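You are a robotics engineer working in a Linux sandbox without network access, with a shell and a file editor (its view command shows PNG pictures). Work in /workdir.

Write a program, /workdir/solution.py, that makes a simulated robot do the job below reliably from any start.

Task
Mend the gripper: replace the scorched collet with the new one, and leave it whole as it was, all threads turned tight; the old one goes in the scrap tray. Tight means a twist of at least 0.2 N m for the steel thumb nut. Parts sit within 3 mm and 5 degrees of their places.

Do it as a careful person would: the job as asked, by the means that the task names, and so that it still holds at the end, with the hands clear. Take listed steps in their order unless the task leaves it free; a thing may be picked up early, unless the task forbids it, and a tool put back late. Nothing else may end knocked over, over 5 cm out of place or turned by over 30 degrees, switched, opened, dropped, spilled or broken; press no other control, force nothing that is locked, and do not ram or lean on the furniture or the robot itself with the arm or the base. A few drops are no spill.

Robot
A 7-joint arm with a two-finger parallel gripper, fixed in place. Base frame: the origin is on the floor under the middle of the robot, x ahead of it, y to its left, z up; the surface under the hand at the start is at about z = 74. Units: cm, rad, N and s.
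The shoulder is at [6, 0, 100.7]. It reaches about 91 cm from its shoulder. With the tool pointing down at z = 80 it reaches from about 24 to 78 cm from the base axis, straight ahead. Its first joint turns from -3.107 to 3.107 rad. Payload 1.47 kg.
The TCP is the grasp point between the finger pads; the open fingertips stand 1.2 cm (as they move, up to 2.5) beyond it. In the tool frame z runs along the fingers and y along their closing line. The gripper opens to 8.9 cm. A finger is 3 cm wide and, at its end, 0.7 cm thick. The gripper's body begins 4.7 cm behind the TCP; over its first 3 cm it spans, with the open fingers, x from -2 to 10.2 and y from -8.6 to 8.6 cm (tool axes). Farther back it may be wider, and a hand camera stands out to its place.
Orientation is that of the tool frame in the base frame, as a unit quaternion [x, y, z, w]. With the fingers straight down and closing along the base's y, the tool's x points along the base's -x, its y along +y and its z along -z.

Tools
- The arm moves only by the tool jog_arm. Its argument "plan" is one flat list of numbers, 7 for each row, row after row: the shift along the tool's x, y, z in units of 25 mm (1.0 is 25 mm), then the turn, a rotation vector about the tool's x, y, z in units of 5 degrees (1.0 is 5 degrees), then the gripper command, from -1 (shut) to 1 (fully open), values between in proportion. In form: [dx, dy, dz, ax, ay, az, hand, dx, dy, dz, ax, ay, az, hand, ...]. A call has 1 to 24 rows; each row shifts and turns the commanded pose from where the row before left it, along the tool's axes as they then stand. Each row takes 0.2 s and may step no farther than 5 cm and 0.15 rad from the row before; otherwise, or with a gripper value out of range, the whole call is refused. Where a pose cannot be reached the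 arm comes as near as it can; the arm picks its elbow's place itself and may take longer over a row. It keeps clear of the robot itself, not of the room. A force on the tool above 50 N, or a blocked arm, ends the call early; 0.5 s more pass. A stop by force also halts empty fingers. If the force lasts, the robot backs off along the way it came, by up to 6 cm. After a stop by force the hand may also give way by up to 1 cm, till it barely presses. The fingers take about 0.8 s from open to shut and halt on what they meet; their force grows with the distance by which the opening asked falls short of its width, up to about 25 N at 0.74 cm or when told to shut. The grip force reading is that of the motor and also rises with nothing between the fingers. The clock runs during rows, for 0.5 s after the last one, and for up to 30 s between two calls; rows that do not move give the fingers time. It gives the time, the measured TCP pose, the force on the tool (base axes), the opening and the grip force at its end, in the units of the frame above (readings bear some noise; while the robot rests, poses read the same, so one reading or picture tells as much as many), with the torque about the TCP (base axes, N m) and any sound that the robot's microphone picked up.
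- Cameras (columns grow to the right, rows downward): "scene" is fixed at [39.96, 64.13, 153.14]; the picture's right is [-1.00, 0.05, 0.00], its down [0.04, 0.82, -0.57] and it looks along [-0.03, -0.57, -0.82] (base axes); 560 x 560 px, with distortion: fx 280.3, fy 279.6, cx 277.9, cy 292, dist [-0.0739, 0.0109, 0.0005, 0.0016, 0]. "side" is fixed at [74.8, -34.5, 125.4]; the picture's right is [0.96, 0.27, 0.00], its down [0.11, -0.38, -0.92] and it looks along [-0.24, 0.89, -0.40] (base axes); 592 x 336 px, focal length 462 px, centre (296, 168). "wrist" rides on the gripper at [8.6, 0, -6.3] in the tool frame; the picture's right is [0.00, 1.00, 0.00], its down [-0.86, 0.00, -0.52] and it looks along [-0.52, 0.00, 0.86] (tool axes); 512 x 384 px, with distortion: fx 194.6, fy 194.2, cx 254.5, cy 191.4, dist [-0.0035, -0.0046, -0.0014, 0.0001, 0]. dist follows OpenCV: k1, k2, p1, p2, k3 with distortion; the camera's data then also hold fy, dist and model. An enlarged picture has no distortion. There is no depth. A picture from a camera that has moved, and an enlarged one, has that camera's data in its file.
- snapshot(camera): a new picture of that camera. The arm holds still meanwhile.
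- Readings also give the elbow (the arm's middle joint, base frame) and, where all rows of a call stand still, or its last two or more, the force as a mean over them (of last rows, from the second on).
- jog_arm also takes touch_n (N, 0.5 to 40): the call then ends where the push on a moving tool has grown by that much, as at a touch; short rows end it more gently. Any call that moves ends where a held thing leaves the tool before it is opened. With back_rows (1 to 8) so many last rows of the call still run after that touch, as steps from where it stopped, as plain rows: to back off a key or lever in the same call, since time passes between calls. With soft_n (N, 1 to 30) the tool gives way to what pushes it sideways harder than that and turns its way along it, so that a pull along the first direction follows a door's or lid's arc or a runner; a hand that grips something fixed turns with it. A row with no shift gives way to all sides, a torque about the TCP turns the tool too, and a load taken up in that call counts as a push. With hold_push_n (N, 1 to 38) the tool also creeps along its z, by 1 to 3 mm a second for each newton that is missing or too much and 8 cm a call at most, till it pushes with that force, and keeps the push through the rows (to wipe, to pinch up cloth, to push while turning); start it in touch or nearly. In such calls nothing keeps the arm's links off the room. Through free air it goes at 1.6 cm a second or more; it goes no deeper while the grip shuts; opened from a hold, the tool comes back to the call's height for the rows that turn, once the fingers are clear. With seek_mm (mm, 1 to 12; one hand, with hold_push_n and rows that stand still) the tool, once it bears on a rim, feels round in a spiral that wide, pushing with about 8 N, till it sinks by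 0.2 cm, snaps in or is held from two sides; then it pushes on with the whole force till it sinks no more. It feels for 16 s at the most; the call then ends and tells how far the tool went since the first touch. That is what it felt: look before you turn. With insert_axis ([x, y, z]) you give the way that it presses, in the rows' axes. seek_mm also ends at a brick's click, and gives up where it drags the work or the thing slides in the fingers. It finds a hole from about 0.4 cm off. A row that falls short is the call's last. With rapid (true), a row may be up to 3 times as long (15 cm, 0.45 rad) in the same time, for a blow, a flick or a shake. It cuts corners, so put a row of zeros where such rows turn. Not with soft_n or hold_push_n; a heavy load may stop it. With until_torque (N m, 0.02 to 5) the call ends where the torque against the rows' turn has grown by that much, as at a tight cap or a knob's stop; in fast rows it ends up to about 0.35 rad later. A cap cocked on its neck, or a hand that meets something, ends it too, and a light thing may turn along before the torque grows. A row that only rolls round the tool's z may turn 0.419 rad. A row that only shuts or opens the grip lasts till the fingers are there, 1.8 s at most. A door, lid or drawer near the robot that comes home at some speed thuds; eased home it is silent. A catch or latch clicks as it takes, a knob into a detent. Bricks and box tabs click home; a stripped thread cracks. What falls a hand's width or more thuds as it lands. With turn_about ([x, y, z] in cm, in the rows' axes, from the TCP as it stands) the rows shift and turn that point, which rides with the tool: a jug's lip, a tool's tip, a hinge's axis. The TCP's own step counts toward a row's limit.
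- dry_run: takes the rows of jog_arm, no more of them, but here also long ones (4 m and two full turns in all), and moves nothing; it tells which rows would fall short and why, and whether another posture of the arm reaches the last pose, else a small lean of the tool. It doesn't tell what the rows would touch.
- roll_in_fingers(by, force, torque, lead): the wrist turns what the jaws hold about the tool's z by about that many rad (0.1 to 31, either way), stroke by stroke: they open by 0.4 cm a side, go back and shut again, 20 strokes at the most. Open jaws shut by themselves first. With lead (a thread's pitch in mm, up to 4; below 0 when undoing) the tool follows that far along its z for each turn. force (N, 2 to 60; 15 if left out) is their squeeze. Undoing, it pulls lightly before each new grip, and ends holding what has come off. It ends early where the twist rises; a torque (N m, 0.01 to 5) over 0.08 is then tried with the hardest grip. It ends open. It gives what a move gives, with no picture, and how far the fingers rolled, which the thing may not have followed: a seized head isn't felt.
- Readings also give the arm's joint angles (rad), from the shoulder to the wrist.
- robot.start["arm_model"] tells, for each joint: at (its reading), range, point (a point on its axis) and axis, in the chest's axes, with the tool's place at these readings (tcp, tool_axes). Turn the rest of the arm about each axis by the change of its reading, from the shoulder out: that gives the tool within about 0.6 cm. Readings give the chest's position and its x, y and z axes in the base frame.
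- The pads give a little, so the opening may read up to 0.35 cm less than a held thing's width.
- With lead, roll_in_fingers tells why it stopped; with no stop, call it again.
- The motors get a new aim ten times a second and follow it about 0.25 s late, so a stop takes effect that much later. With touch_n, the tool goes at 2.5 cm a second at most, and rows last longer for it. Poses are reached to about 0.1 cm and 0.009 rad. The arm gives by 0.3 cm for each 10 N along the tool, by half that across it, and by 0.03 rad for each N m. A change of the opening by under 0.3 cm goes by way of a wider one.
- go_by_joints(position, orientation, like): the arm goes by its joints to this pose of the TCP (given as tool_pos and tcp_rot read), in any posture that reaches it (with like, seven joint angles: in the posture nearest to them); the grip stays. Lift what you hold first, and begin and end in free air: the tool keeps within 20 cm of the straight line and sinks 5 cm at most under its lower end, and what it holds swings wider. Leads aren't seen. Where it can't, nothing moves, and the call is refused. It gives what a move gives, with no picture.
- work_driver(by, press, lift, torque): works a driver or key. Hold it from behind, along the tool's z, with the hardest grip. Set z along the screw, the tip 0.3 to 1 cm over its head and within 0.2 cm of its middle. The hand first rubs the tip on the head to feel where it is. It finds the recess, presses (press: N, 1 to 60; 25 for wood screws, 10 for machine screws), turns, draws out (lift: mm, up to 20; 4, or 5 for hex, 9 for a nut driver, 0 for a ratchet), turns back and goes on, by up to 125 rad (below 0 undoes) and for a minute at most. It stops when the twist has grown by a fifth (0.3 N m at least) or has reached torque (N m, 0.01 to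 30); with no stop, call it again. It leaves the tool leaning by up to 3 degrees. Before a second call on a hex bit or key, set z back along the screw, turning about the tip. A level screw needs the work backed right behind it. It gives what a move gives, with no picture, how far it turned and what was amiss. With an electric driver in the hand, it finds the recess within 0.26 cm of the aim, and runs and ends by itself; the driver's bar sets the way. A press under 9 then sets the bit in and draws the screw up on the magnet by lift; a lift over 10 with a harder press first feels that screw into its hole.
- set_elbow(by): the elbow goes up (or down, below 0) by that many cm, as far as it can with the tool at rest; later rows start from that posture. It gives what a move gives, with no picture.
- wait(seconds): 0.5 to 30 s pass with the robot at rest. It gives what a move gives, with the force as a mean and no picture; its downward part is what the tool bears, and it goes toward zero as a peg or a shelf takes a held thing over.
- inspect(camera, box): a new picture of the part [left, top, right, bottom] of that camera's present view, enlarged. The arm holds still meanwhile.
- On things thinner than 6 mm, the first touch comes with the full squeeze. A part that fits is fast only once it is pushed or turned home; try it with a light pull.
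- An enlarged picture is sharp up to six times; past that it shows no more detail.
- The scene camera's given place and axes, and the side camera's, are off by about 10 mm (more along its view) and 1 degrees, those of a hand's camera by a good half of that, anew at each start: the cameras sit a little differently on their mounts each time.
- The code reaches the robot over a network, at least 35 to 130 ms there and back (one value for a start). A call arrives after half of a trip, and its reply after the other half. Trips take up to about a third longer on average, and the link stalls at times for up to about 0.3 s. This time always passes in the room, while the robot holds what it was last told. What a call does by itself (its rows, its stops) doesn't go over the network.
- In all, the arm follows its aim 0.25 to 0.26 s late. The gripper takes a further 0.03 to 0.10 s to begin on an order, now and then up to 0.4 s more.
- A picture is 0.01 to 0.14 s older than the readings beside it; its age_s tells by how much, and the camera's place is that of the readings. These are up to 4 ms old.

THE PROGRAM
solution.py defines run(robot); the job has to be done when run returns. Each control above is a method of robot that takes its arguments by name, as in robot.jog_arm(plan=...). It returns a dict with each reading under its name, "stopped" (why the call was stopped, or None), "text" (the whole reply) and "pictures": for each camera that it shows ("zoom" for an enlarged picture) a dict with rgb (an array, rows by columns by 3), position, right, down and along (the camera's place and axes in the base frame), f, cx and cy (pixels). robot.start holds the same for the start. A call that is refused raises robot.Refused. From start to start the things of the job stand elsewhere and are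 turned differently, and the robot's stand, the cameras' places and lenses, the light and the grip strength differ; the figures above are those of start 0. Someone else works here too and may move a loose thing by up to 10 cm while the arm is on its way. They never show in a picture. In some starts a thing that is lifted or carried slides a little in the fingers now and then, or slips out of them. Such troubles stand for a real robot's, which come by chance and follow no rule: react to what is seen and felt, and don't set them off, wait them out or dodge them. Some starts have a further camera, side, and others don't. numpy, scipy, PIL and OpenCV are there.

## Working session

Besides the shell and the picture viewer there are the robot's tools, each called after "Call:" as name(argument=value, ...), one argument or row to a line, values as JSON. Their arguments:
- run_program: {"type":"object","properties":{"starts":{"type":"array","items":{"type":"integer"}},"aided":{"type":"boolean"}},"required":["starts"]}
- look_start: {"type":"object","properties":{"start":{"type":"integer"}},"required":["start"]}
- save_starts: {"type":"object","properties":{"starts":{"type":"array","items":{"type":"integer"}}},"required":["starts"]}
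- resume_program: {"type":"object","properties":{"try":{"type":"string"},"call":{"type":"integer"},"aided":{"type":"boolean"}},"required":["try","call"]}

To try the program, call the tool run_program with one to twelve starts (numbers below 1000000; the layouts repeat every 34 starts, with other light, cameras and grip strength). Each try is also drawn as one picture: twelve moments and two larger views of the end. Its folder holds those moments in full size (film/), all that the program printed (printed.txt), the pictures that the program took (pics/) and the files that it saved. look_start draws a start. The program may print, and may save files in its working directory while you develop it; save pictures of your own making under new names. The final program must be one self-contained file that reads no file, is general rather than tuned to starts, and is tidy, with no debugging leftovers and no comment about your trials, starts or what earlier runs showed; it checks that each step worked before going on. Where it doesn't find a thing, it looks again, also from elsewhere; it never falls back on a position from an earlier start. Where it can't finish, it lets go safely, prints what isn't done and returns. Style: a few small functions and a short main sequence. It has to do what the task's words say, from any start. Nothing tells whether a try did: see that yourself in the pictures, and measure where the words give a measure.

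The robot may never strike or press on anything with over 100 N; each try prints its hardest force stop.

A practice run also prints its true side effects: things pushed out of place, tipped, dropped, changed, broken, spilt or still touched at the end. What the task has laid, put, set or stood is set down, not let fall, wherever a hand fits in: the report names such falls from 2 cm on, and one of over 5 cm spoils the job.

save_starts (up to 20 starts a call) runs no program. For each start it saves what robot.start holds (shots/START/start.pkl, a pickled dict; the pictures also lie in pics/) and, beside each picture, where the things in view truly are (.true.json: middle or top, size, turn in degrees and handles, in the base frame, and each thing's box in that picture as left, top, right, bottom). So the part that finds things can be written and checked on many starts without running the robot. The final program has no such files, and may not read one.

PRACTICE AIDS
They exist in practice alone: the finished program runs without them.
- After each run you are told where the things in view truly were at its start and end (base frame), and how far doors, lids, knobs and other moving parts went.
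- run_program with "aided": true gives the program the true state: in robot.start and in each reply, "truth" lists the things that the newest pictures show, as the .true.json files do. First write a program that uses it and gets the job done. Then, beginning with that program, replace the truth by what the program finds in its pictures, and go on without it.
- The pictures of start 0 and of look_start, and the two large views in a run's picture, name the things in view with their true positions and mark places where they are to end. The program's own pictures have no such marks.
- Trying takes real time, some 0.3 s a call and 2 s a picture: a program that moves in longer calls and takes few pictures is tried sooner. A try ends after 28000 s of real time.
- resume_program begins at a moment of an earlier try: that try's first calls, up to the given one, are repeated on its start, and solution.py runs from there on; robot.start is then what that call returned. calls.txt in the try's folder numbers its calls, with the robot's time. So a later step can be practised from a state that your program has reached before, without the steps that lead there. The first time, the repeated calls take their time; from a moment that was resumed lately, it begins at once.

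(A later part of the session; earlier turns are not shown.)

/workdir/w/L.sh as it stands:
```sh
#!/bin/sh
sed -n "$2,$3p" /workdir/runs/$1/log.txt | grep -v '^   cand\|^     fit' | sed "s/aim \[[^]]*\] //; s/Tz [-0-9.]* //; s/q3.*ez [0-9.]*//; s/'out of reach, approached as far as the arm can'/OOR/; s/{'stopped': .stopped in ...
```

```bash
cd /workdir; sed -n '1040,1160p' runs/023_start30/log.txt | grep -v '^   cand\|^     fit' | sed "s/aim \[[^]]*\] //; s/Tz [-0-9.]* //; s/F \[[^]]*\] //; s/'out of reach, approached as far as the arm can'/OOR/" | cut -c1-190 | tail -75; echo ==== 31; w/L.sh 023_start31 166 330 190 | grep -v '^     \.' | head -50
```

```text
  HAUL RAISED Missed('the fingers are empty')
 SEAT RAISED Missed('the fingers are empty')
RECOVER 1189.5 thumb nut
     . 1190.9 [58.83 32.36 89.64][170.    0.    0.2] w 4.11 0.0 q3 -0.377 q7 -2.55 ez 122.06 
     . 1191.9 [58.82 32.34 89.93][170.    0.    0.2] w 4.11 0.1 q3 -0.377 q7 -2.55 ez 122.1 
   feel 90.0 0.5 -> True z 89.93 (0.0s)
     . 1192.7 [58.83 32.35 89.94][170.    0.    0.2] w 4.11 0.0 q3 -0.377 q7 -2.55 ez 122.1 {OOR: 'row 1'}
 FIND 1192.7 thumb nut
     . 1198.2 [52.07 28.12 91.03][ 31.6 -31.1  -0.1] w 4.11 0.1 q3 -0.764 q7 -0.178 ez 129.63 
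   shot 60 [194, 112, 321, 207]
  recognise thumb nut INVERTED [58.88 32.35 75.48][41.3  0.   0. ] -> None truth [([50.7, 49.0, 84.6], 132.0, 0), ([56.9, 30.5, 74.7], -138.0, 0)] (0.0s)
  recognise thumb nut [58.88 32.35 75.48][41.3  0.   0. ] -> None truth [([50.7, 49.0, 84.6], 132.0, 0), ([56.9, 30.5, 74.7], -138.0, 0)] (0.0s)
  recognise thumb nut LYING [58.88 32.35 75.38][41.3  0.   0. ] -> None truth [([50.7, 49.0, 84.6], 132.0, 0), ([56.9, 30.5, 74.7], -138.0, 0)] (0.5s)
     . 1200.2 [52.07 28.12 91.03][ 31.6 -31.1  -0.1] w 4.11 0.1 q3 -0.764 q7 -0.178 ez 129.63 
   shot 61 [85, 30, 431, 289]
  sightings thumb nut [58.88 32.35 75.49][41.3  0.   0. ] 14  -> ['[56.84 30.42 75.48][41.3  0.   0. ]', '[48.67 32.29 75.38][107.1   0.    0. ]', '[56.84 30.42 75.48][41.3  0.   0. ]'] (20.
     . 1222.1 [49.98 26.25 90.96][ 31.1 -31.2  -0.1] w 4.11 0.1 q3 -0.843 q7 0.075 ez 129.99 
   shot 62 [194, 112, 321, 207]
  recognise thumb nut INVERTED [56.84 30.42 75.48][41.3  0.   0. ] -> None truth [([50.7, 49.0, 84.6], 132.0, 0), ([56.9, 30.5, 74.7], -138.0, 0)] (0.0s)
  recognise thumb nut [56.84 30.42 75.48][41.3  0.   0. ] -> [56.87 30.42 75.48][41.3  0.   0. ] ERR [-0.03 -0.08  0.06] yaw -138.0 tilt 0 (0.0s)
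 TAKE 1222.1 thumb nut
  roomiest  thumb nut -> [56.57 30.14 77.18][ 42.3 -34.4  -0. ] polar [ 0.54 58.87 77.18  0.2  -0.6  -0.  ] reach 25.3 (0.2s)
     . 1223.4 [49.99 26.25 90.96][ 31.1 -31.2  -0.1] w 4.11 0.1 q3 -0.843 q7 0.073 ez 129.99 
     . 1225.6 [56.53 30.02 90.07][ 42.2 -34.5   0. ] w 4.11 0.1 q3 -0.518 q7 -1.002 ez 127.9 
     . 1230.8 [56.55 30.   79.39][ 42.2 -34.5   0. ] w 4.11 0.1 q3 -0.271 q7 -1.641 ez 123.82 
     . 1231.8 [56.6  30.07 79.26][ 42.2 -34.5   0. ] w 4.11 0.1 q3 -0.269 q7 -1.642 ez 123.76 
   settle [56.57 30.14 79.23][ 42.3 -34.4  -0. ] 0.08 -> off [ 0.03 -0.07  0.03] (0.0s)
     . 1234.0 [56.52 30.07 77.21][ 42.2 -34.5   0. ] w 4.11 0.1 q3 -0.262 q7 -1.766 ez 122.78 
   feel 77.17800410967973 0.3 -> True z 77.21 (0.0s)
   shot 63 [200, 200, 321, 291]
  recognise thumb nut [56.87 30.42 75.48][41.3  0.   0. ] 0.5 0.4 -> [56.83 30.45 75.49][41.3  0.   0. ] ERR [-0.07 -0.05  0.06] yaw -138.0 tilt 0 (0.0s)
     . 1235.5 [56.52 30.07 77.2 ][ 42.2 -34.5   0. ] w 2.69 27.9 q3 -0.262 q7 -1.765 ez 122.78 
     . 1238.8 [56.47 30.08 81.9 ][ 42.2 -34.5   0. ] w 2.69 28.4 q3 -0.288 q7 -1.482 ez 125.11 
   feel 81.80132210704372 0.4 -> True z 81.90 (0.0s)
  roomiest  thumb nut -> [37.82 27.98 77.2 ][ 41.3 -34.4  -0. ] polar [ 0.72 42.37 77.2   0.   -0.6  -0.  ] reach 41.5 (0.0s)
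 SET_DOWN 1238.8 [38.18 28.29 75.48][41.3  0.   0. ]
  HAUL 1238.8 [38.18 28.29 75.48][41.3  0.   0. ]
     . 1239.6 [56.49 30.09 81.9 ][ 42.2 -34.5   0. ] w 2.69 27.6 q3 -0.288 q7 -1.482 ez 125.11 
     . 1242.0 [37.74 27.78 81.91][ 41.2 -34.4   0.2] w 2.69 27.6 q3 -0.625 q7 -2.573 ez 129.41 
     . 1244.4 [37.73 27.81 78.07][ 41.2 -34.4   0.2] w 2.69 27.9 q3 -0.686 q7 -2.485 ez 127.96 
   feel 77.99892143357113 0.5 -> True z 78.07 (0.0s)
     . 1247.3 [37.77 27.81 77.18][ 41.2 -34.4   0.2] w 2.69 28.1 q3 -0.681 q7 -2.477 ez 127.87 {'stopped': "stopped in row 11: touch; the commanded pose now lies on the row's line, as far al
     . 1248.6 [37.76 27.82 77.18][ 41.2 -34.4   0.2] w 2.69 27.6 q3 -0.681 q7 -2.475 ez 127.87 {'stopped': "stopped in row 4: touch; the commanded pose now lies on the row's line, as far alo
   feel 75.69892143357113 0.12 -> False z 77.18 (0.0s)
 RELEASE 1248.6 [38.11 28.14 75.48][41.3  0.   0. ]
     . 1250.0 [37.76 27.82 77.18][ 41.2 -34.4   0.2] w 4.09 0.0 q3 -0.681 q7 -2.475 ez 127.87 
     . 1252.0 [37.75 27.83 89.99][ 41.1 -34.4   0.3] w 4.09 0.0 q3 -0.813 q7 -2.419 ez 130.01 
     . 1252.9 [37.76 27.82 90.  ][ 41.2 -34.4   0.2] w 4.09 0.0 q3 -0.808 q7 -2.417 ez 130.31 {OOR: 'row 1'}
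 FIND 1252.9 thumb nut
     . 1254.7 [32.06 22.89 90.96][ 41.4 -31.3  -0.3] w 4.09 0.1 q3 -0.49 q7 -2.239 ez 129.5 
   shot 64 [195, 112, 322, 207]
  recognise thumb nut INVERTED [38.11 28.14 75.48][41.3  0.   0. ] -> None truth [([50.7, 49.0, 84.6], 132.0, 0), ([38.2, 28.2, 74.7], -139.0, 0)] (0.0s)
  recognise thumb nut [38.11 28.14 75.48][41.3  0.   0. ] -> [38.15 28.15 75.48][41.3  0.   0. ] ERR [-0.05 -0.05  0.06] yaw -139.0 tilt 0 (0.0s)
 TAKE 1254.7 thumb nut
  roomiest  thumb nut -> [38.15 28.15 76.76][41.2  0.  -0. ] polar [ 0.72 42.73 76.76  0.    0.   -0.  ] reach 29.8 (0.2s)
     . 1256.3 [32.07 22.9  90.97][ 41.4 -31.3  -0.3] w 4.09 0.0 q3 -0.49 q7 -2.241 ez 129.5 
     . 1258.4 [38.06 28.19 89.85][41.5  0.  -0.1] w 4.09 0.1 q3 -1.892 q7 -2.487 ez 120.96 
     . 1263.8 [38.13 28.13 78.65][41.4 -0.2 -0.1] w 4.09 0.1 q3 -1.899 q7 -2.253 ez 114.82 
     . 1264.8 [38.13 28.12 78.8 ][41.4 -0.2 -0.1] w 4.09 0.1 q3 -1.897 q7 -2.253 ez 114.58 
   settle [38.15 28.15 78.81][41.2  0.  -0. ] 0.08 -> off [-0.02 -0.03 -0.01] (0.0s)
     . 1267.0 [38.09 28.21 76.65][41.3  0.  -0.1] w 4.09 0.0 q3 -1.885 q7 -2.203 ez 112.51 
   feel 76.76363342120047 0.3 -> True z 76.65 (0.0s)
   shot 65 [198, 197, 327, 294]
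  recognise thumb nut [38.15 28.15 75.48][41.3  0.   0. ] 0.5 0.4 -> [38.13 28.16 75.5 ][41.3  0.   0. ] ERR [-0.07 -0.04  0.07] yaw -139.0 tilt 0 (0.0s)
     . 1268.5 [38.09 28.21 76.67][41.3  0.  -0. ] w 2.66 28.2 q3 -1.885 q7 -2.203 ez 112.79 
     . 1271.7 [38.11 28.19 81.17][41.3  0.  -0.1] w 2.66 28.2 q3 -1.796 q7 -2.238 ez 113.99 
   feel 81.25768184537698 0.4 -> True z 81.17 (0.0s)
 SEAT 1271.7
  HAUL 1271.7 [63.14 36.56 85.88][170.1   0.    0. ]
     . 1272.5 [38.11 28.18 81.16][41.3  0.  -0.1] w 2.66 27.9 q3 -1.796 q7 -2.238 ez 113.99 
     . 1274.5 [43.79 29.19 81.24][84.5 -0.1 -0.2] w 2.66 28.2 q3 -1.485 q7 -3.06 ez 102.74 {OOR: 'row 7 (row 7: joint 1, 6, 7 at its end (1 is at the shoulder); short by 0.7 cm and 0.07 rad)
     . 1275.8 [43.57 29.16 85.32][83.8 -0.1 -0.4] w 2.66 27.8 q3 -1.478 q7 -3.06 ez 106.1 {OOR: 'row 3 (row 3: joint 1, 6, 7 at its end (1 is at the shoulder); short by 2.1 cm and 0.0 rad)'}
     . 1276.5 [43.56 29.16 85.3 ][84.  -0.1 -0.2] w 2.66 27.6 q3 -1.478 q7 -3.06 ez 106.1 {OOR: 'row 1 (row 1: joint 1, 6, 7 at its end (1 is at the shoulder); short by 1.6 cm and 0.105 rad)
   shot 66 [197, 197, 326, 294]
  measure thumb nut [43.56 29.16 84.13][84.  -0.1 -0.2] -> moved [-0.    0.01  0.  ][-0.  0. -0.] ERR [-0.04 -0.04  0.  ] yaw -96.0 tilt 0 (0.4s)
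==== 31
INJECT thumb nut local [  8.77 -10.02  14.36]
  HAUL RAISED Missed('the fingers are empty')
 SET_DOWN RAISED Missed('the fingers are empty')
RECOVER 246.7 thumb nut
   feel 90.0 0.5 -> True z 90.14 (0.0s)
 FIND 250.5 thumb nut
   shot 19 [190, 119, 318, 215]
  recognise thumb nut INVERTED [55.81 22.5  75.49][135.   0.   0.] -> None truth [([50.7, 41.9, 84.5], -45.0, 0), ([58.0, 24.2, 74.7], 8.0, 0)] (0.0s)
  recognise thumb nut [55.81 22.5  75.49][135.   0.   0.] -> None truth [([50.7, 41.9, 84.5], -45.0, 0), ([58.0, 24.2, 74.7], 8.0, 0)] (0.0s)
  recognise thumb nut LYING [55.81 22.5  75.39][135.   0.   0.] -> None truth [([50.7, 41.9, 84.5], -45.0, 0), ([58.0, 24.2, 74.7], 8.0, 0)] (0.5s)
   shot 20 [78, 35, 430, 299]
  sightings thumb nut [55.81 22.5  75.49][135.   0.   0.] 14  -> ['[57.93 24.19 75.49][135.   0.   0.]', '[44.57 23.84 75.39][96.5  0.   0. ]', '[57.93 24.19 75.49][135.   0.   0.]'] (25.9s)
   shot 21 [190, 119, 318, 215]
  recognise thumb nut INVERTED [57.93 24.19 75.49][135.   0.   0.] -> None truth [([50.7, 41.9, 84.5], -45.0, 0), ([58.0, 24.2, 74.7], 8.0, 0)] (0.0s)
  recognise thumb nut [57.93 24.19 75.49][135.   0.   0.] -> [57.96 24.18 75.49][135.   0.   0.] ERR [-0.04 -0.02  0.07] yaw 8.0 tilt 0 (0.0s)
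 TAKE 285.4 thumb nut
  roomiest  thumb nut -> [57.41 23.58 77.13][ 47.9 -43.   -0. ] polar [ 0.43 56.56 77.13  0.41 -0.75 -0.  ] reach 28.2 (0.2s)
   settle [57.41 23.58 79.18][ 47.9 -43.   -0. ] 0.08 -> off [ 0.04 -0.07 -0.12] (0.0s)
   feel 77.12911901696762 0.3 -> True z 77.18 (0.0s)
   shot 22 [191, 212, 315, 305]
  recognise thumb nut [57.96 24.18 75.49][135.   0.   0.] 0.5 0.4 -> [57.93 24.18 75.5 ][135.   0.   0.] ERR [-0.07 -0.02  0.07] yaw 8.0 tilt 0 (0.0s)
   feel 81.78729076690256 0.4 -> True z 81.55 (0.0s)
  roomiest  thumb nut -> [15.71 44.03 77.18][ 77.6 -43.   -0. ] polar [ 1.35 45.09 77.18  0.   -0.75 -0.  ] reach 39.8 (0.0s)
 SET_DOWN 301.3 [15.9  44.89 75.49][77.6  0.   0. ]
  HAUL 301.3 [15.9  44.89 75.49][77.6  0.   0. ]
   feel 77.97608686882354 0.5 -> True z 77.88 (0.0s)
   feel 75.67608686882355 0.12 -> False z 77.19 (0.0s)
 RELEASE 313.9 [16.04 44.86 75.49][77.6  0.   0. ]
CARRY 317.9 thumb nut park
 TAKE 318.8 thumb nut
  roomiest  thumb nut -> [50.69 41.93 86.57][-94.3   0.    0. ] polar [ 0.75 61.28 86.57 -2.4   0.    0.  ] reach 10.2 (0.0s)
   settle [50.69 41.93 88.62][-94.3   0.    0. ] 0.08 -> off [-10.93   1.92   0.79] (0.1s)
   feel 86.57045446675419 0.3 -> True z 86.56 (0.0s)
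 TAKE RAISED Missed('the fingers are empty')
RECOVER 340.5 thumb nut
   feel 90.0 0.5 -> True z 89.88 (0.0s)
 FIND 345.1 thumb nut
   shot 23 [136, 64, 362, 234]
  recognise thumb nut INVERTED [50.69 41.93 86.59][-94.3   0.    0. ] -> None truth [([50.7, 41.9, 84.5], -45.0, 0), ([16.0, 44.9, 74.7], 37.0, 0)] (0.0s)
  recognise thumb nut [50.69 41.93 86.59][-94.3   0.    0. ] -> [50.49 41.74 86.59][-94.3   0.    0. ] ERR [-0.21 -0.16  1.36] yaw -45.0 tilt 0 (0.0s)
 TAKE 348.5 thumb nut
  roomiest  thumb nut -> [50.49 41.74 87.87][43.2  0.  -0. ] polar [ 0.75 61.   87.87  0.    0.   -0.  ] reach 10.2 (0.2s)
   settle [50.49 41.74 89.92][43.2  0.  -0. ] 0.08 -> off [-1.88 -1.23  0.1 ] (0.1s)
   feel 87.866179685624 0.3 -> True z 87.81 (0.0s)
   shot 24 [186, 177, 328, 284]
  recognise thumb nut [50.49 41.74 86.59][-94.3   0.    0. ] 0.5 0.4 -> None truth [([50.7, 41.9, 84.5], -45.0, 0), ([16.0, 44.9, 74.7], 37.0, 0)] (0.0s)
 TAKE RAISED Missed('the thumb nut is no longer there')
RECOVER 363.1 thumb nut
   feel 90.0 0.5 -> True z 89.90 (0.0s)
 FIND 366.9 thumb nut
```

```bash
cd /workdir; echo ==== 6; w/L.sh 023_start6 509 700 230 | grep -v '^     \.' | head -50; echo === 7;  w/L.sh 023_start7 1090 1200 170 | grep -v 'shot' | head -50
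```

```text
==== 6
INJECT new collet local [ 6.31  2.29 16.9 ]
  HAUL RAISED Missed('the fingers are empty')
 SET_DOWN RAISED Missed('the fingers are empty')
RECOVER 654.6 new collet
   feel 90.93 0.5 -> True z 90.93 (0.0s)
 FIND 657.9 new collet
   shot 24 [182, 98, 334, 212]
  recognise new collet [63.11 40.06 79.05][-45.1   0.    0. ] -> [61.05 39.18 79.05][-45.1   0.    0. ] ERR [-10.05  -9.22   1.55] yaw -31.0 tilt 96 (0.0s)
  recognise new collet LYING [63.11 40.06 76.5 ][-45.1   0.    0. ] -> None truth [([71.1, 48.4, 75.5], -31.0, 96)] (0.7s)
   shot 25 [58, 6, 458, 306]
  sightings new collet [63.11 40.06 78.05][-45.1   0.    0. ] 14  -> ['[71.54 48.89 75.5 ][-124.8    0.     0. ]', '[70.54 47.76 75.5 ][54.3  0.   0. ]'] (23.1s)
   shot 26 [184, 33, 330, 143]
  recognise new collet [71.54 48.89 78.05][-124.8    0.     0. ] -> None truth [([71.1, 48.4, 75.5], -31.0, 96)] (0.0s)
  recognise new collet LYING [71.54 48.89 75.5 ][-124.8    0.     0. ] -> None truth [([71.1, 48.4, 75.5], -31.0, 96)] (0.6s)
   shot 27 [185, 46, 331, 156]
  recognise new collet [70.54 47.76 78.05][54.3  0.   0. ] -> None truth [([71.1, 48.4, 75.5], -31.0, 96)] (0.0s)
  recognise new collet LYING [70.54 47.76 75.5 ][54.3  0.   0. ] -> None truth [([71.1, 48.4, 75.5], -31.0, 96)] (0.6s)
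   shot 28 [87, 16, 427, 271]
  sightings new collet [63.99 49.85 74.05][-45.1   0.    0. ] 16 -> ['[71.27 48.5  75.5 ][-124.8    0.     0. ]'] (5.6s)
   shot 29 [88, 34, 425, 287]
  sightings new collet [52.67 38.54 74.05][-45.1   0.    0. ] 16 -> [] (4.5s)
   shot 30 [88, 0, 428, 255]
  sightings new collet [76.71 37.11 74.05][-45.1   0.    0. ] 16 -> ['[71.2  48.71 75.5 ][-132.    0.    0.]'] (5.6s)
   shot 31 [85, 31, 427, 288]
  sightings new collet [65.38 25.8  74.05][-45.1   0.    0. ] 16 -> ['[68.94 44.18 78.05][-45.1   0.    0. ]'] (5.5s)
   shot 32 [183, 73, 329, 183]
  recognise new collet [68.94 44.18 78.05][-45.1   0.    0. ] -> None truth [([71.1, 48.4, 75.5], -31.0, 96)] (0.0s)
  recognise new collet LYING [68.94 44.18 75.5 ][-45.1   0.    0. ] -> None truth [([71.1, 48.4, 75.5], -31.0, 96)] (0.7s)
   shot 33 [86, 32, 428, 289]
  sightings new collet [41.34 27.24 74.05][-45.1   0.    0. ] 16 -> [] (4.6s)
   shot 34 [88, 11, 427, 265]
  sightings new collet [51.28 62.59 74.05][-45.1   0.    0. ] 16 -> [] (4.8s)
   shot 35 [86, 35, 426, 290]
  sightings new collet [39.95 51.28 74.05][-45.1   0.    0. ] 16 -> [] (4.7s)
   shot 36 [86, 32, 426, 288]
  sightings new collet [54.06 14.5  74.05][-45.1   0.    0. ] 16 -> [] (4.6s)
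   shot 37 [87, 0, 429, 256]
  sightings new collet [89.42 24.37 74.05][-45.1   0.    0. ] 16 -> [] (5.3s)
   shot 38 [88, 31, 430, 288]
  sightings new collet [78.1  13.06 74.05][-45.1   0.    0. ] 16 -> [] (4.8s)
   shot 39 [84, 34, 425, 289]
  sightings new collet [28.63 39.98 74.05][-45.1   0.    0. ] 16 -> [] (4.9s)
   shot 40 [85, 31, 426, 287]
  sightings new collet [66.77  1.76 74.05][-45.1   0.    0. ] 16 -> [] (4.5s)
   shot 41 [85, 0, 427, 257]
  sightings new collet [38.56 75.33 74.05][-45.1   0.    0. ] 16 -> [] (5.2s)
   shot 42 [86, 34, 427, 289]
  sightings new collet [27.24 64.02 74.05][-45.1   0.    0. ] 16 -> [] (4.7s)
   shot 43 [87, 36, 424, 289]
  sightings new collet [15.91 52.72 74.05][-45.1   0.    0. ] 16 -> [] (4.4s)
=== 7
     . 1167.1 [ 51.27 -39.39  84.7 ][-24.2  -0.2  -0.2] F [-0.6, 0.4, -0.4] w 2.65 21.9  
INJECT thumb nut local [ 3.2  -7.59  9.2 ]
     . 1172.1 [ 52.8  -23.27  84.45][57.8  0.1  0.2] F [-0.6, 0.1, -0.1] w 0.02 17.4  
  HAUL RAISED Missed('the fingers are empty')
 SEAT RAISED Missed('the fingers are empty')
RECOVER 1172.1 thumb nut
     . 1173.4 [ 52.8  -23.27  84.45][57.8  0.1  0.2] F [-0.2, 0.5, 0.0] w 4.07 0.0  
     . 1176.6 [ 52.93 -23.11  90.1 ][57.8  0.3  0. ] F [0.8, 0.4, -0.2] w 4.07 0.0  
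   feel 90.0 0.5 -> True z 90.10 (0.0s)
     . 1177.6 [ 52.92 -23.1   90.07][57.8  0.2  0.1] F [0.1, -0.3, 0.4] w 4.07 0.0  {OOR: 'row 1'}
 FIND 1177.6 thumb nut
     . 1181.6 [ 45.62 -19.69  90.92][-26.5 -31.    0.3] F [-0.3, 0.3, 0.4] w 4.07 0.0  
  recognise thumb nut INVERTED [ 52.82 -23.23  75.44][-44.6   0.    0. ] -> None truth [([48.2, -23.7, 74.7], -116.0, 180), ([66.2, 15.6, 74.7], -149.0, 0)] (0.0s)
  recognise thumb nut [ 52.82 -23.23  75.44][-44.6   0.    0. ] -> None truth [([48.2, -23.7, 74.7], -116.0, 180), ([66.2, 15.6, 74.7], -149.0, 0)] (0.0s)
  recognise thumb nut LYING [ 52.82 -23.23  75.34][-44.6   0.    0. ] -> None truth [([48.2, -23.7, 74.7], -116.0, 180), ([66.2, 15.6, 74.7], -149.0, 0)] (0.4s)
     . 1183.5 [ 45.62 -19.69  90.91][-26.5 -30.9   0.2] F [-0.6, 1.1, -0.5] w 4.07 0.0  
  sightings thumb nut [ 52.82 -23.23  75.45][-44.6   0.    0. ] 14  -> ['[ 48.23 -23.61  75.44][-44.6   0.    0. ]', '[ 48.23 -23.61  75.44][-44.6   0.    0. ]', '[ 47.39
     . 1208.7 [ 41.2  -19.69  91.07][-29.2 -30.9   0.1] F [-0.2, -0.6, -0.2] w 4.07 0.0  
  recognise thumb nut INVERTED [ 48.23 -23.61  75.44][-44.6   0.    0. ] -> [ 48.18 -23.7   75.44][-44.6   0.    0. ] ERR [-0.02 -0.    0.02] yaw -116.0 tilt 180 (0.0s)
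 TAKE 1208.7 thumb nut INVERTED
  roomiest  thumb nut INVERTED -> [ 48.18 -23.7   77.03][-98.1  25.8   0. ] polar [-0.51 48.38 77.03 -1.2   0.45  0.  ] reach 19.1 (0.0s)
     . 1210.0 [ 41.21 -19.7   91.07][-29.2 -30.9   0.1] F [-0.2, 0.2, -0.5] w 4.88 0.0  
     . 1213.3 [ 48.26 -23.85  89.99][-98.2  25.7   0.3] F [-0.2, -0.2, 1.0] w 4.88 0.0  
     . 1218.1 [ 48.14 -23.66  80.37][-98.1  25.6   0.3] F [0.1, 0.0, 0.3] w 4.88 0.1  
   settle [ 48.18 -23.7   80.48][-98.1  25.8   0. ] 0.08 -> off [-0.04  0.04 -0.11] (0.0s)
     . 1221.3 [ 48.16 -23.81  76.92][-98.1  25.6   0.3] F [-0.5, 0.4, 0.0] w 4.88 0.1  
   feel 77.03118122851221 0.3 -> True z 76.92 (0.0s)
     . 1222.6 [ 48.16 -23.8   76.92][-98.1  25.6   0.3] F [0.0, -0.1, -0.1] w 2.63 21.9  
     . 1226.0 [ 47.99 -23.71  81.94][-98.1  25.7   0.4] F [-0.1, -0.1, -0.8] w 2.63 21.9  
   feel 81.97310349116009 0.4 -> True z 81.94 (0.0s)
 SET_RIGHT 1226.0
  roomiest  thumb nut LYING -> [ 48.46 -41.93  75.44][-44.6 -64.2   0. ] polar [-0.78 59.67 75.44  0.   -1.12  0.  ] reach 24.6 (0.0s)
 SET_DOWN 1226.0 [ 50.02 -43.48  75.34][-44.6   0.    0. ]
  HAUL 1226.0 [ 50.02 -43.48  75.34][-44.6   0.    0. ]
     . 1226.8 [ 48.14 -23.72  81.8 ][-98.1  25.7   0.4] F [-0.8, 0.1, 0.9] w 2.63 22.2  
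     . 1230.8 [ 48.39 -42.06  81.7 ][-44.7 -64.3  -0.5] F [-0.8, -0.7, -1.0] w 2.63 21.9  
     . 1234.1 [ 48.45 -41.97  76.42][-44.6 -64.6  -0. ] F [-0.6, 0.0, -0.4] w 2.63 22.3  TOUCH 13
     . 1235.0 [ 48.44 -41.97  76.42][-44.7 -64.8  -0. ] F [0.1, 1.1, 4.1] w 2.63 21.9  
   feel 76.24298415800847 0.5 -> True z 76.42 (0.0s)
     . 1236.7 [ 48.42 -41.95  76.41][-44.7 -65.1  -0. ] F [0.1, 0.5, 0.5] w 2.63 21.8  TOUCH 5
   feel 73.94298415800847 0.12 -> False z 76.41 (0.0s)
 RELEASE 1236.7 [ 49.98 -43.5   75.34][-44.6   0.    0. ]
     . 1238.0 [ 48.42 -41.95  76.42][-44.8 -64.5   0.1] F [-1.0, 0.3, 0.9] w 4.96 0.1  
     . 1240.0 [ 48.49 -42.14  89.76][-44.8 -64.5   0.1] F [-0.9, 0.1, 0.4] w 4.96 0.0  
     . 1241.6 [ 48.6  -42.12  89.76][-44.7 -64.7   0.1] F [0.0, 0.5, -0.2] w 4.96 0.0  
 FIND 1241.6 thumb nut LYING
     . 1244.0 [ 44.23 -37.65  91.27][-44.4 -30.8  -0.2] F [-0.4, 0.7, 0.5] w 4.96 0.1  
  recognise thumb nut INVERTED [ 49.98 -43.5   75.44][-44.6   0.    0. ] -> None truth [([52.5, -45.3, 74.7], -34.0, 180), ([66.2, 15.6, 74.7], -149.0, 0)] (0.0s)
  recognise thumb nut [ 49.98 -43.5   75.44][-44.6   0.    0. ] -> None truth [([52.5, -45.3, 74.7], -34.0, 180), ([66.2, 15.6, 74.7], -149.0, 0)] (0.0s)
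  recognise thumb nut LYING [ 49.98 -43.5   75.34][-44.6   0.    0. ] -> None truth [([52.5, -45.3, 74.7], -34.0, 180), ([66.2, 15.6, 74.7], -149.0, 0)] (0.4s)
```

```bash
cd /workdir && cat mk.sh && cat src/a_geo.py src/b_see.py
```

```text
#!/bin/sh
cd /workdir; cat src/a_geo.py src/b_see.py src/c_arm.py src/d_site.py src/e_job.py > w/clean.py
if [ "$1" = clean ]; then cp w/clean.py solution.py; else cat w/clean.py w/dev.py $1 > solution.py; fi
python3 -c "exec(open('/workdir/solution.py').read())"; wc -l w/clean.py
"""Replaces the scorched collet of a cell gripper. Lengths are in cm, angles in rad.

Poses are 4x4 matrices in the base frame. A part's frame lies in the middle of its top face, z up, x along it.
"""
from contextlib import suppress
from dataclasses import dataclass, replace
from itertools import product

import cv2
import numpy as np
from numpy.linalg import inv, norm
from scipy.spatial.transform import Rotation


class Trouble(Exception):
    """A step can't be done."""


class Missed(Trouble):
    """A part isn't in the fingers as it should be, and has to be taken anew."""


# ---------------------------------------------------------------- geometry

def pose(x=0., y=0., z=0., yaw=0., pitch=0., roll=0.):
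    result = np.eye(4)
    result[:3, :3] = Rotation.from_euler('ZYX', [yaw, pitch, roll]).as_matrix()
    result[:3, 3] = x, y, z
    return result


def apply(frame, points):
    return points @ frame[:3, :3].T + frame[:3, 3]


def raised(frame, by):
    return pose(z=by) @ frame


def at_height(frame, z):
    return raised(frame, z - frame[2, 3])


def turned_to(frame, yaw):
    """A level frame at the same point."""
    return pose(*frame[:3, 3], yaw)


def heading(frame):
    return np.arctan2(frame[1, 0], frame[0, 0])


def apart(a, b):
    """The distance between two poses, seen from above."""
    return norm(a[:2, 3] - b[:2, 3])


def wrap(angle):
    return (angle + np.pi) % (2 * np.pi) - np.pi


def beside(points, top, size):
    """How far points are beside a box, seen from above."""
    return (abs(apply(inv(top), points)[..., :2]) - np.array(size[:2]) / 2).max(-1)


def gap(points, top, size):
    """How far points are beside or above a box."""
    return np.maximum(beside(points, top, size), points[:, 2] - top[2, 3])


def ring(radius, x=0., z=0., hole=False):
    """A round rim, as rows of (point, outward normal)."""
    angles = np.linspace(0, 2 * np.pi, 36, endpoint=False)
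    out = np.c_[np.cos(angles), np.sin(angles), 0 * angles]
    return np.stack([out * radius + [x, 0, z], -out if hole else out], 1)


def oblong(length, width, x=0., step=0.4):
    """A rectangular rim, as rows of (point, outward normal)."""
    rows = []
    for side in (-1, 1):
        rows += [[(x + s, side * width / 2, 0), (0, side, 0)] for s in np.arange((step - length) / 2, length / 2, step)]
        rows += [[(x + side * length / 2, s, 0), (side, 0, 0)] for s in np.arange((step - width) / 2, width / 2, step)]
    return np.array(rows)


# ---------------------------------------------------------------- the things of the job

@dataclass(eq=False)
class Kind:
    """A sort of part, standing or lying in one way. A part on its side has its frame on its axis, x toward its top."""
    name: str
    size: tuple              # length, width, height of the frame over the ground
    rims: np.ndarray         # edges of the top face
    face: np.ndarray         # points on the top face
    colour: str
    grip: float = 0.15       # height of the fingertips over the ground when it is gripped
    wall: float = 0.         # depth of the side walls that can't be told from the top face
    righted: 'Kind' = None   # if it has fallen over: what a quarter turn makes of it

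    @property
    def round(self):
        return self.size[0] == self.size[1]

    @property
    def shape(self):
        return replace(self, colour='any')


@dataclass(eq=False)
class Part:
    kind: Kind
    place: np.ndarray           # where it was last seen or put
    home: np.ndarray = None     # its place in the gripper that is mended
    spot: np.ndarray = None     # where it may wait on the bench


BENCH = 74.
PINS, STUDS = (-5.4, -1.8, 1.8, 5.4), (-8.8, 8.8)                  # along the gripper
KEEPER_TOP, PIN_TOP, COLLET_TOP, STUD_TOP = 7., 7.3, 9.8, 11.1     # over the bench
LEAD, THREAD = 0.1, 0.6                                            # a nut's travel in one turn, and in all
TRAY_FLOOR = 0.4
TIGHT = 0.25                                                       # N m; 0.2 is asked for
FIXTURE_BOXES = [(pose(z=1), (23, 10.4)), (pose(z=5.8), (20.5, 4.8)), (pose(z=COLLET_TOP), (13.4, 2.6)),
                 *((pose(x, 0, STUD_TOP), (0.6, 0.6)) for x in STUDS)]
TRAY_BOXES = [(pose(z=TRAY_FLOOR - 3), (13, 10)), *((pose(6.3 * side), (0.4, 10)) for side in (-1, 1)),
              *((pose(0, 4.8 * side), (13, 0.4)) for side in (-1, 1))]
PLATE_RIMS = np.vstack([oblong(20.5, 4.8)] + [ring(1.5, x, hole=True) for x in PINS])
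COLLET_RIMS = np.vstack([ring(1.19), ring(0.93, hole=True)])
NUT_RIMS = np.vstack([ring(1.32), ring(0.34, hole=True)])

NUT = Kind('thumb nut', (2.7, 2.7, 1.45), NUT_RIMS, ring(0.85), 'light', 0.25)
SPACER = Kind('spacer', (1.6, 1.6, 2.), np.vstack([ring(0.76), ring(0.435, hole=True)]), ring(0.6), 'light', 0.3)
STRIPPER = Kind('stripper plate', (20.5, 4.8, 0.8), PLATE_RIMS, oblong(16, 3.9), 'dark', 0.1, 0.8)
KEEPER = Kind('keeper plate', (20.5, 4.8, 0.8), PLATE_RIMS, oblong(16, 3.9), 'light', 0.1, 0.8)
NEW_COLLET = Kind('new collet', (2.6, 2.6, 4.), COLLET_RIMS, ring(1.06), 'yellow', 1.3)
OLD_COLLET = Kind('scorched collet', (2.6, 2.6, 4.), COLLET_RIMS, ring(1.06), 'brown', 1.3)
TRAY = Kind('scrap tray', (13., 10., 3.), oblong(13, 10), oblong(10, 7), 'red')
COLLET_ROW = Kind('row of collets', (20.5, 4.8, COLLET_TOP),
                  np.vstack([ring(r, x) for x in PINS for r in (1.19, 0.93)]),
                  np.vstack([ring(1.06, x) for x in PINS]), 'yellow')

NUT_ON_EDGE = Kind(NUT.name, (1.45, 2.7, 1.35), np.vstack([oblong(1, 2.7, 0.225, 0.15), oblong(0.45, 1.5, -0.5, 0.15)]),
                   oblong(0.5, 2, 0.2), 'any', righted=NUT)
FALLEN = [NUT_ON_EDGE,
          Kind(NUT.name, NUT.size, np.vstack([ring(1.32, z=-0.45), ring(0.72)]), ring(0.55), 'light', righted=NUT_ON_EDGE),
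          Kind(SPACER.name, (2., 1.6, 0.8), oblong(2, 1.6, step=0.15), oblong(1.4, 1), 'light', righted=SPACER),
          *(Kind(kind.name, (4., 2.6, 1.45), np.vstack([oblong(3.6, 2.6, 0.2, 0.2), oblong(0.4, 3.3, -1.8, 0.2)]),
                 oblong(3, 1.6), kind.colour, righted=kind) for kind in (NEW_COLLET, OLD_COLLET))]


# ---------------------------------------------------------------- seeing

class View:
    """A picture of the hand camera, with the pose of the tool and that of the camera on the tool."""

    def __init__(self, picture, tool, mount):
        self.image = cv2.GaussianBlur(picture['rgb'].astype(np.float32), (0, 0), 0.8)
        self.focus, self.centre = picture['f'], np.array([picture['cx'], picture['cy']])
        self.tool, self.mount = tool, mount
        shades = np.log(self.image[::8, ::8].reshape(-1, 3) + 8)
        green = shades[:, 1] - shades[:, 0]
        self.bench = np.median(shades[green >= np.percentile(green, 60)], axis=0)

    @property
    def camera(self):
        return self.tool @ self.mount

    def pixels(self, points):
        """Projects points that are given in the camera's frame."""
        return self.focus * points[..., :2] / np.maximum(points[..., 2:], 0.1) + self.centre

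    def sample(self, pixels):
        pixels = pixels.astype(np.float32)
        return cv2.remap(self.image, pixels[..., 0], pixels[..., 1], cv2.INTER_CUBIC, borderMode=cv2.BORDER_REPLICATE)

    def shades(self, pixels):
        """Log colours against the bench's."""
        return np.log(np.maximum(self.sample(pixels), 0) + 8) - self.bench

    def shows(self, pixels):
        return ((pixels > 2) & (pixels < np.array(self.image.shape[1::-1]) - 3)).all(-1)

    def flat(self, plane, cells, step):
        """The picture laid on a plane (rows go with y), and where it covers it."""
        x, y = np.meshgrid(*[np.arange(-n, n + 1) * step for n in cells])
        pixels = self.pixels(apply(inv(self.camera) @ plane, np.dstack([x, y, 0 * x])))
        return self.shades(pixels), self.shows(pixels)

    def edges(self, frame, rims, reach):
        """The picture's edges within reach (px) of the rims of a thing whose frame the camera sees so."""
        points = apply(frame, rims[:, 0])
        at = self.pixels(points)
        along = self.pixels(points + 0.01 * np.cross(rims[:, 1], [0, 0, 1]) @ frame[:3, :3].T) - at
        across = along[:, ::-1] * [1, -1] / (norm(along, axis=1, keepdims=True) + 1e-12)
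        steps = np.arange(-reach - 1, reach + 1.1, 0.5)
        profile = np.log(np.maximum(self.sample(at[:, None] + steps[:, None] * across[:, None]), 0) + 40)
        slope = norm(profile[:, 2:] - profile[:, :-2], axis=2)
        left, mid, right, steps = slope[:, :-2], slope[:, 1:-1], slope[:, 2:], steps[2:-2]
        merit = ((mid > left) & (mid >= right)) * np.sqrt(mid) * np.exp(-0.5 * (steps / reach) ** 2)
        best = np.arange(len(at)), merit.argmax(1)
        offset = steps[best[1]] + 0.25 * (left - right)[best] / np.minimum((left - 2 * mid + right)[best], -1e-6)
        weight = np.clip(mid[best] / 0.06, 0, 1) * (merit[best] > 0) * self.shows(at)
        return at + np.clip(offset, -reach, reach)[:, None] * across, across, weight


def colours(flat, covered):
    """The colour classes of a flat picture."""
    red, green, blue = np.moveaxis(flat, 2, 0)
    red, blue, light = red - green, blue - green, (red + green + blue) / 3
    vivid = (blue < -0.3) | (red > 0.35)
    return {'bench': covered & (np.hypot(red, blue) < 0.05) & (abs(light) < 0.45),
            'yellow': (blue < -0.3) & (red < -blue) & (green > -0.8),
            'red': (red > 0.35) & (blue > -0.15), 'brown': (red > 0.22) & (blue < 0) & (light < -0.15),
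            'any': covered, 'dark': light < -0.3, 'light': ~vivid & (light > -0.4)}


def stencil(points, values, step):
    """A filter kernel that averages the values at these points."""
    cells = np.round(points / step).astype(int)
    half = abs(cells).max(0)
    kernel = np.zeros(2 * half[::-1] + 1, np.float32)
    np.add.at(kernel, (cells[:, 1] + half[1], cells[:, 0] + half[0]), values / len(points))
    return kernel


def match(view, kind, plane, spread, yaws=(0.,), step=0.1, count=6):
    """The places of a plane, within spread (x, y) of its middle, most like the kind's top face: (score, pose)."""
    inner = np.ceil(np.array(spread) / step).astype(int)
    margin = int(norm(kind.rims[:, 0], axis=1).max() / step) + 3
    flat, covered = view.flat(plane, inner + margin, step)
    if not covered.any():
        return []
    slope = cv2.Sobel(flat, -1, 1, 0) + 1j * cv2.Sobel(flat, -1, 0, 1)
    field = (slope ** 2).sum(2) / ((abs(slope) ** 2).sum(2) + 0.1) * covered
    tint = colours(flat, covered)[kind.colour].astype(np.float32)
    scores = []
    for yaw in yaws:
        rims, face = (apply(pose(yaw=yaw), rows) for rows in (kind.rims, kind.face[:, 0]))
        normal = (rims[:, 1, 0] + 1j * rims[:, 1, 1]) ** 2
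        score = sum(cv2.filter2D(part(field), -1, stencil(rims[:, 0, :2], part(normal), step))
                    for part in (np.real, np.imag))
        score *= np.minimum(cv2.filter2D(tint, -1, stencil(face[:, :2], 1.6, step)), 1)
        scores.append(score[margin:-margin, margin:-margin])
    best, turn = np.max(scores, 0), np.argmax(scores, 0)
    found = []
    for _ in range(count):
        row, column = np.unravel_index(best.argmax(), best.shape)
        shift = (np.array([column, row]) - inner) * step
        found.append((best[row, column], plane @ pose(*shift, yaw=yaws[turn[row, column]])))
        cv2.circle(best, (int(column), int(row)), int(kind.size[1] / 2 / step), -1., -1)
    return found


def fit(views, rims, frames, spread, reaches, first=None):
    """The values x, each about within its spread, with which rims seen at frames(x) lie on the views' edges.

    The edges are first sought at the frames `first`, if given. Also gives the share of the rims that were seen.
    """
    def project(values):
        return np.vstack([view.pixels(apply(frame, rims[:, 0])) for view, frame in zip(views, frames(values * spread))])

    x, unit = np.zeros(len(spread)), np.eye(len(spread))
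    for reach in reaches:
        found = [view.edges(frame, rims, reach) for view, frame in zip(views, first or frames(x * spread))]
        (edge, across, weight), first = map(np.concatenate, zip(*found)), None
        at = project(x)
        miss = ((at - edge) * across).sum(1)
        slopes = np.stack([((project(x + 1e-3 * row) - at) * across).sum(1) * 1e3 for row in unit], 1)
        trust = weight
        for _ in range(8):
            change = -np.linalg.solve(slopes.T @ (slopes * trust[:, None]) + unit, slopes.T @ (trust * miss) + x)
            left = miss + slopes @ change
            trust = weight / (1 + (4 * left / reach) ** 2)
        x += change
    return x * spread, np.mean(weight * (abs(left) < 2))


def refine(view, kind, guess, spread):
    """Fits a part's pose, which may differ from the guess by the spread (x, y, z, yaw, pitch, roll)."""
    seen = inv(view.camera) @ guess
    rims = kind.rims.copy()
    rims[((inv(seen)[:3, 3] - rims[:, 0]) * rims[:, 1]).sum(1) > 0, 0, 2] -= kind.wall
    x, share = fit([view], rims, lambda values: [seen @ pose(*values)], np.array(spread), (5, 3, 2, 2))
    return guess @ pose(*x), share


def tint(view, kind, place):
    """The share of a part's top face that has its colour."""
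    pixels = view.pixels(apply(inv(view.camera) @ place, kind.face[None, :, 0]))
    return colours(view.shades(pixels), view.shows(pixels))[kind.colour].mean()


def candidates(view, kind, plane, spread, turn=np.pi / 2):
    """Places of a level plane, within spread of its middle, that look like the kind's top face: (score, pose)."""
    turn = np.pi if kind.righted else turn
    yaws = [0.] if kind.round else np.arange(-turn, turn, min(0.13, 0.5 / kind.size[0]))
    return match(view, kind, plane, (spread, spread), yaws, 0.1 if kind.size[0] < 5 else 0.2)


def recognise(view, kind, guess, spread=2., sure=0.7):
    """The exact pose of a part that stands near the guess, or None."""
    for _, place in candidates(view, kind, guess, spread, 0.1)[:2]:
        place = refine(view, kind, place, [0.3, 0.3, 0.02, 0 if kind.round else 0.03, 0, 0])[0]
        if any(score > sure for score, _ in match(view, kind, place, (0, 0), count=1)):
            return place
    return None


def measure(view, kind, guess):
    """The pose of a part between the fingers. Its depth in the picture is trusted only if it has slid."""
    planes = [guess @ pose(z=z, pitch=pitch) for z, pitch in product(np.linspace(-.8, .8, 5), np.linspace(-.2, .2, 5))]
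    best = max((match(view, kind, plane, (1.2, 0.2), step=0.05 if kind.round else 0.1, count=1)[0]
                for plane in planes), key=lambda found: found[0])[1]
    free, seen = refine(view, kind, best, [0.3, 0.1, 0.3, 0.003, 0.1, 0.003])
    near, seen_near = refine(view, kind, guess, [0.05, 0.05, 0.002, 0.003, 0.001, 0.001])
    return free if seen > max(0.5, seen_near) and norm((free - guess)[:3, 3]) > 0.25 else near
```

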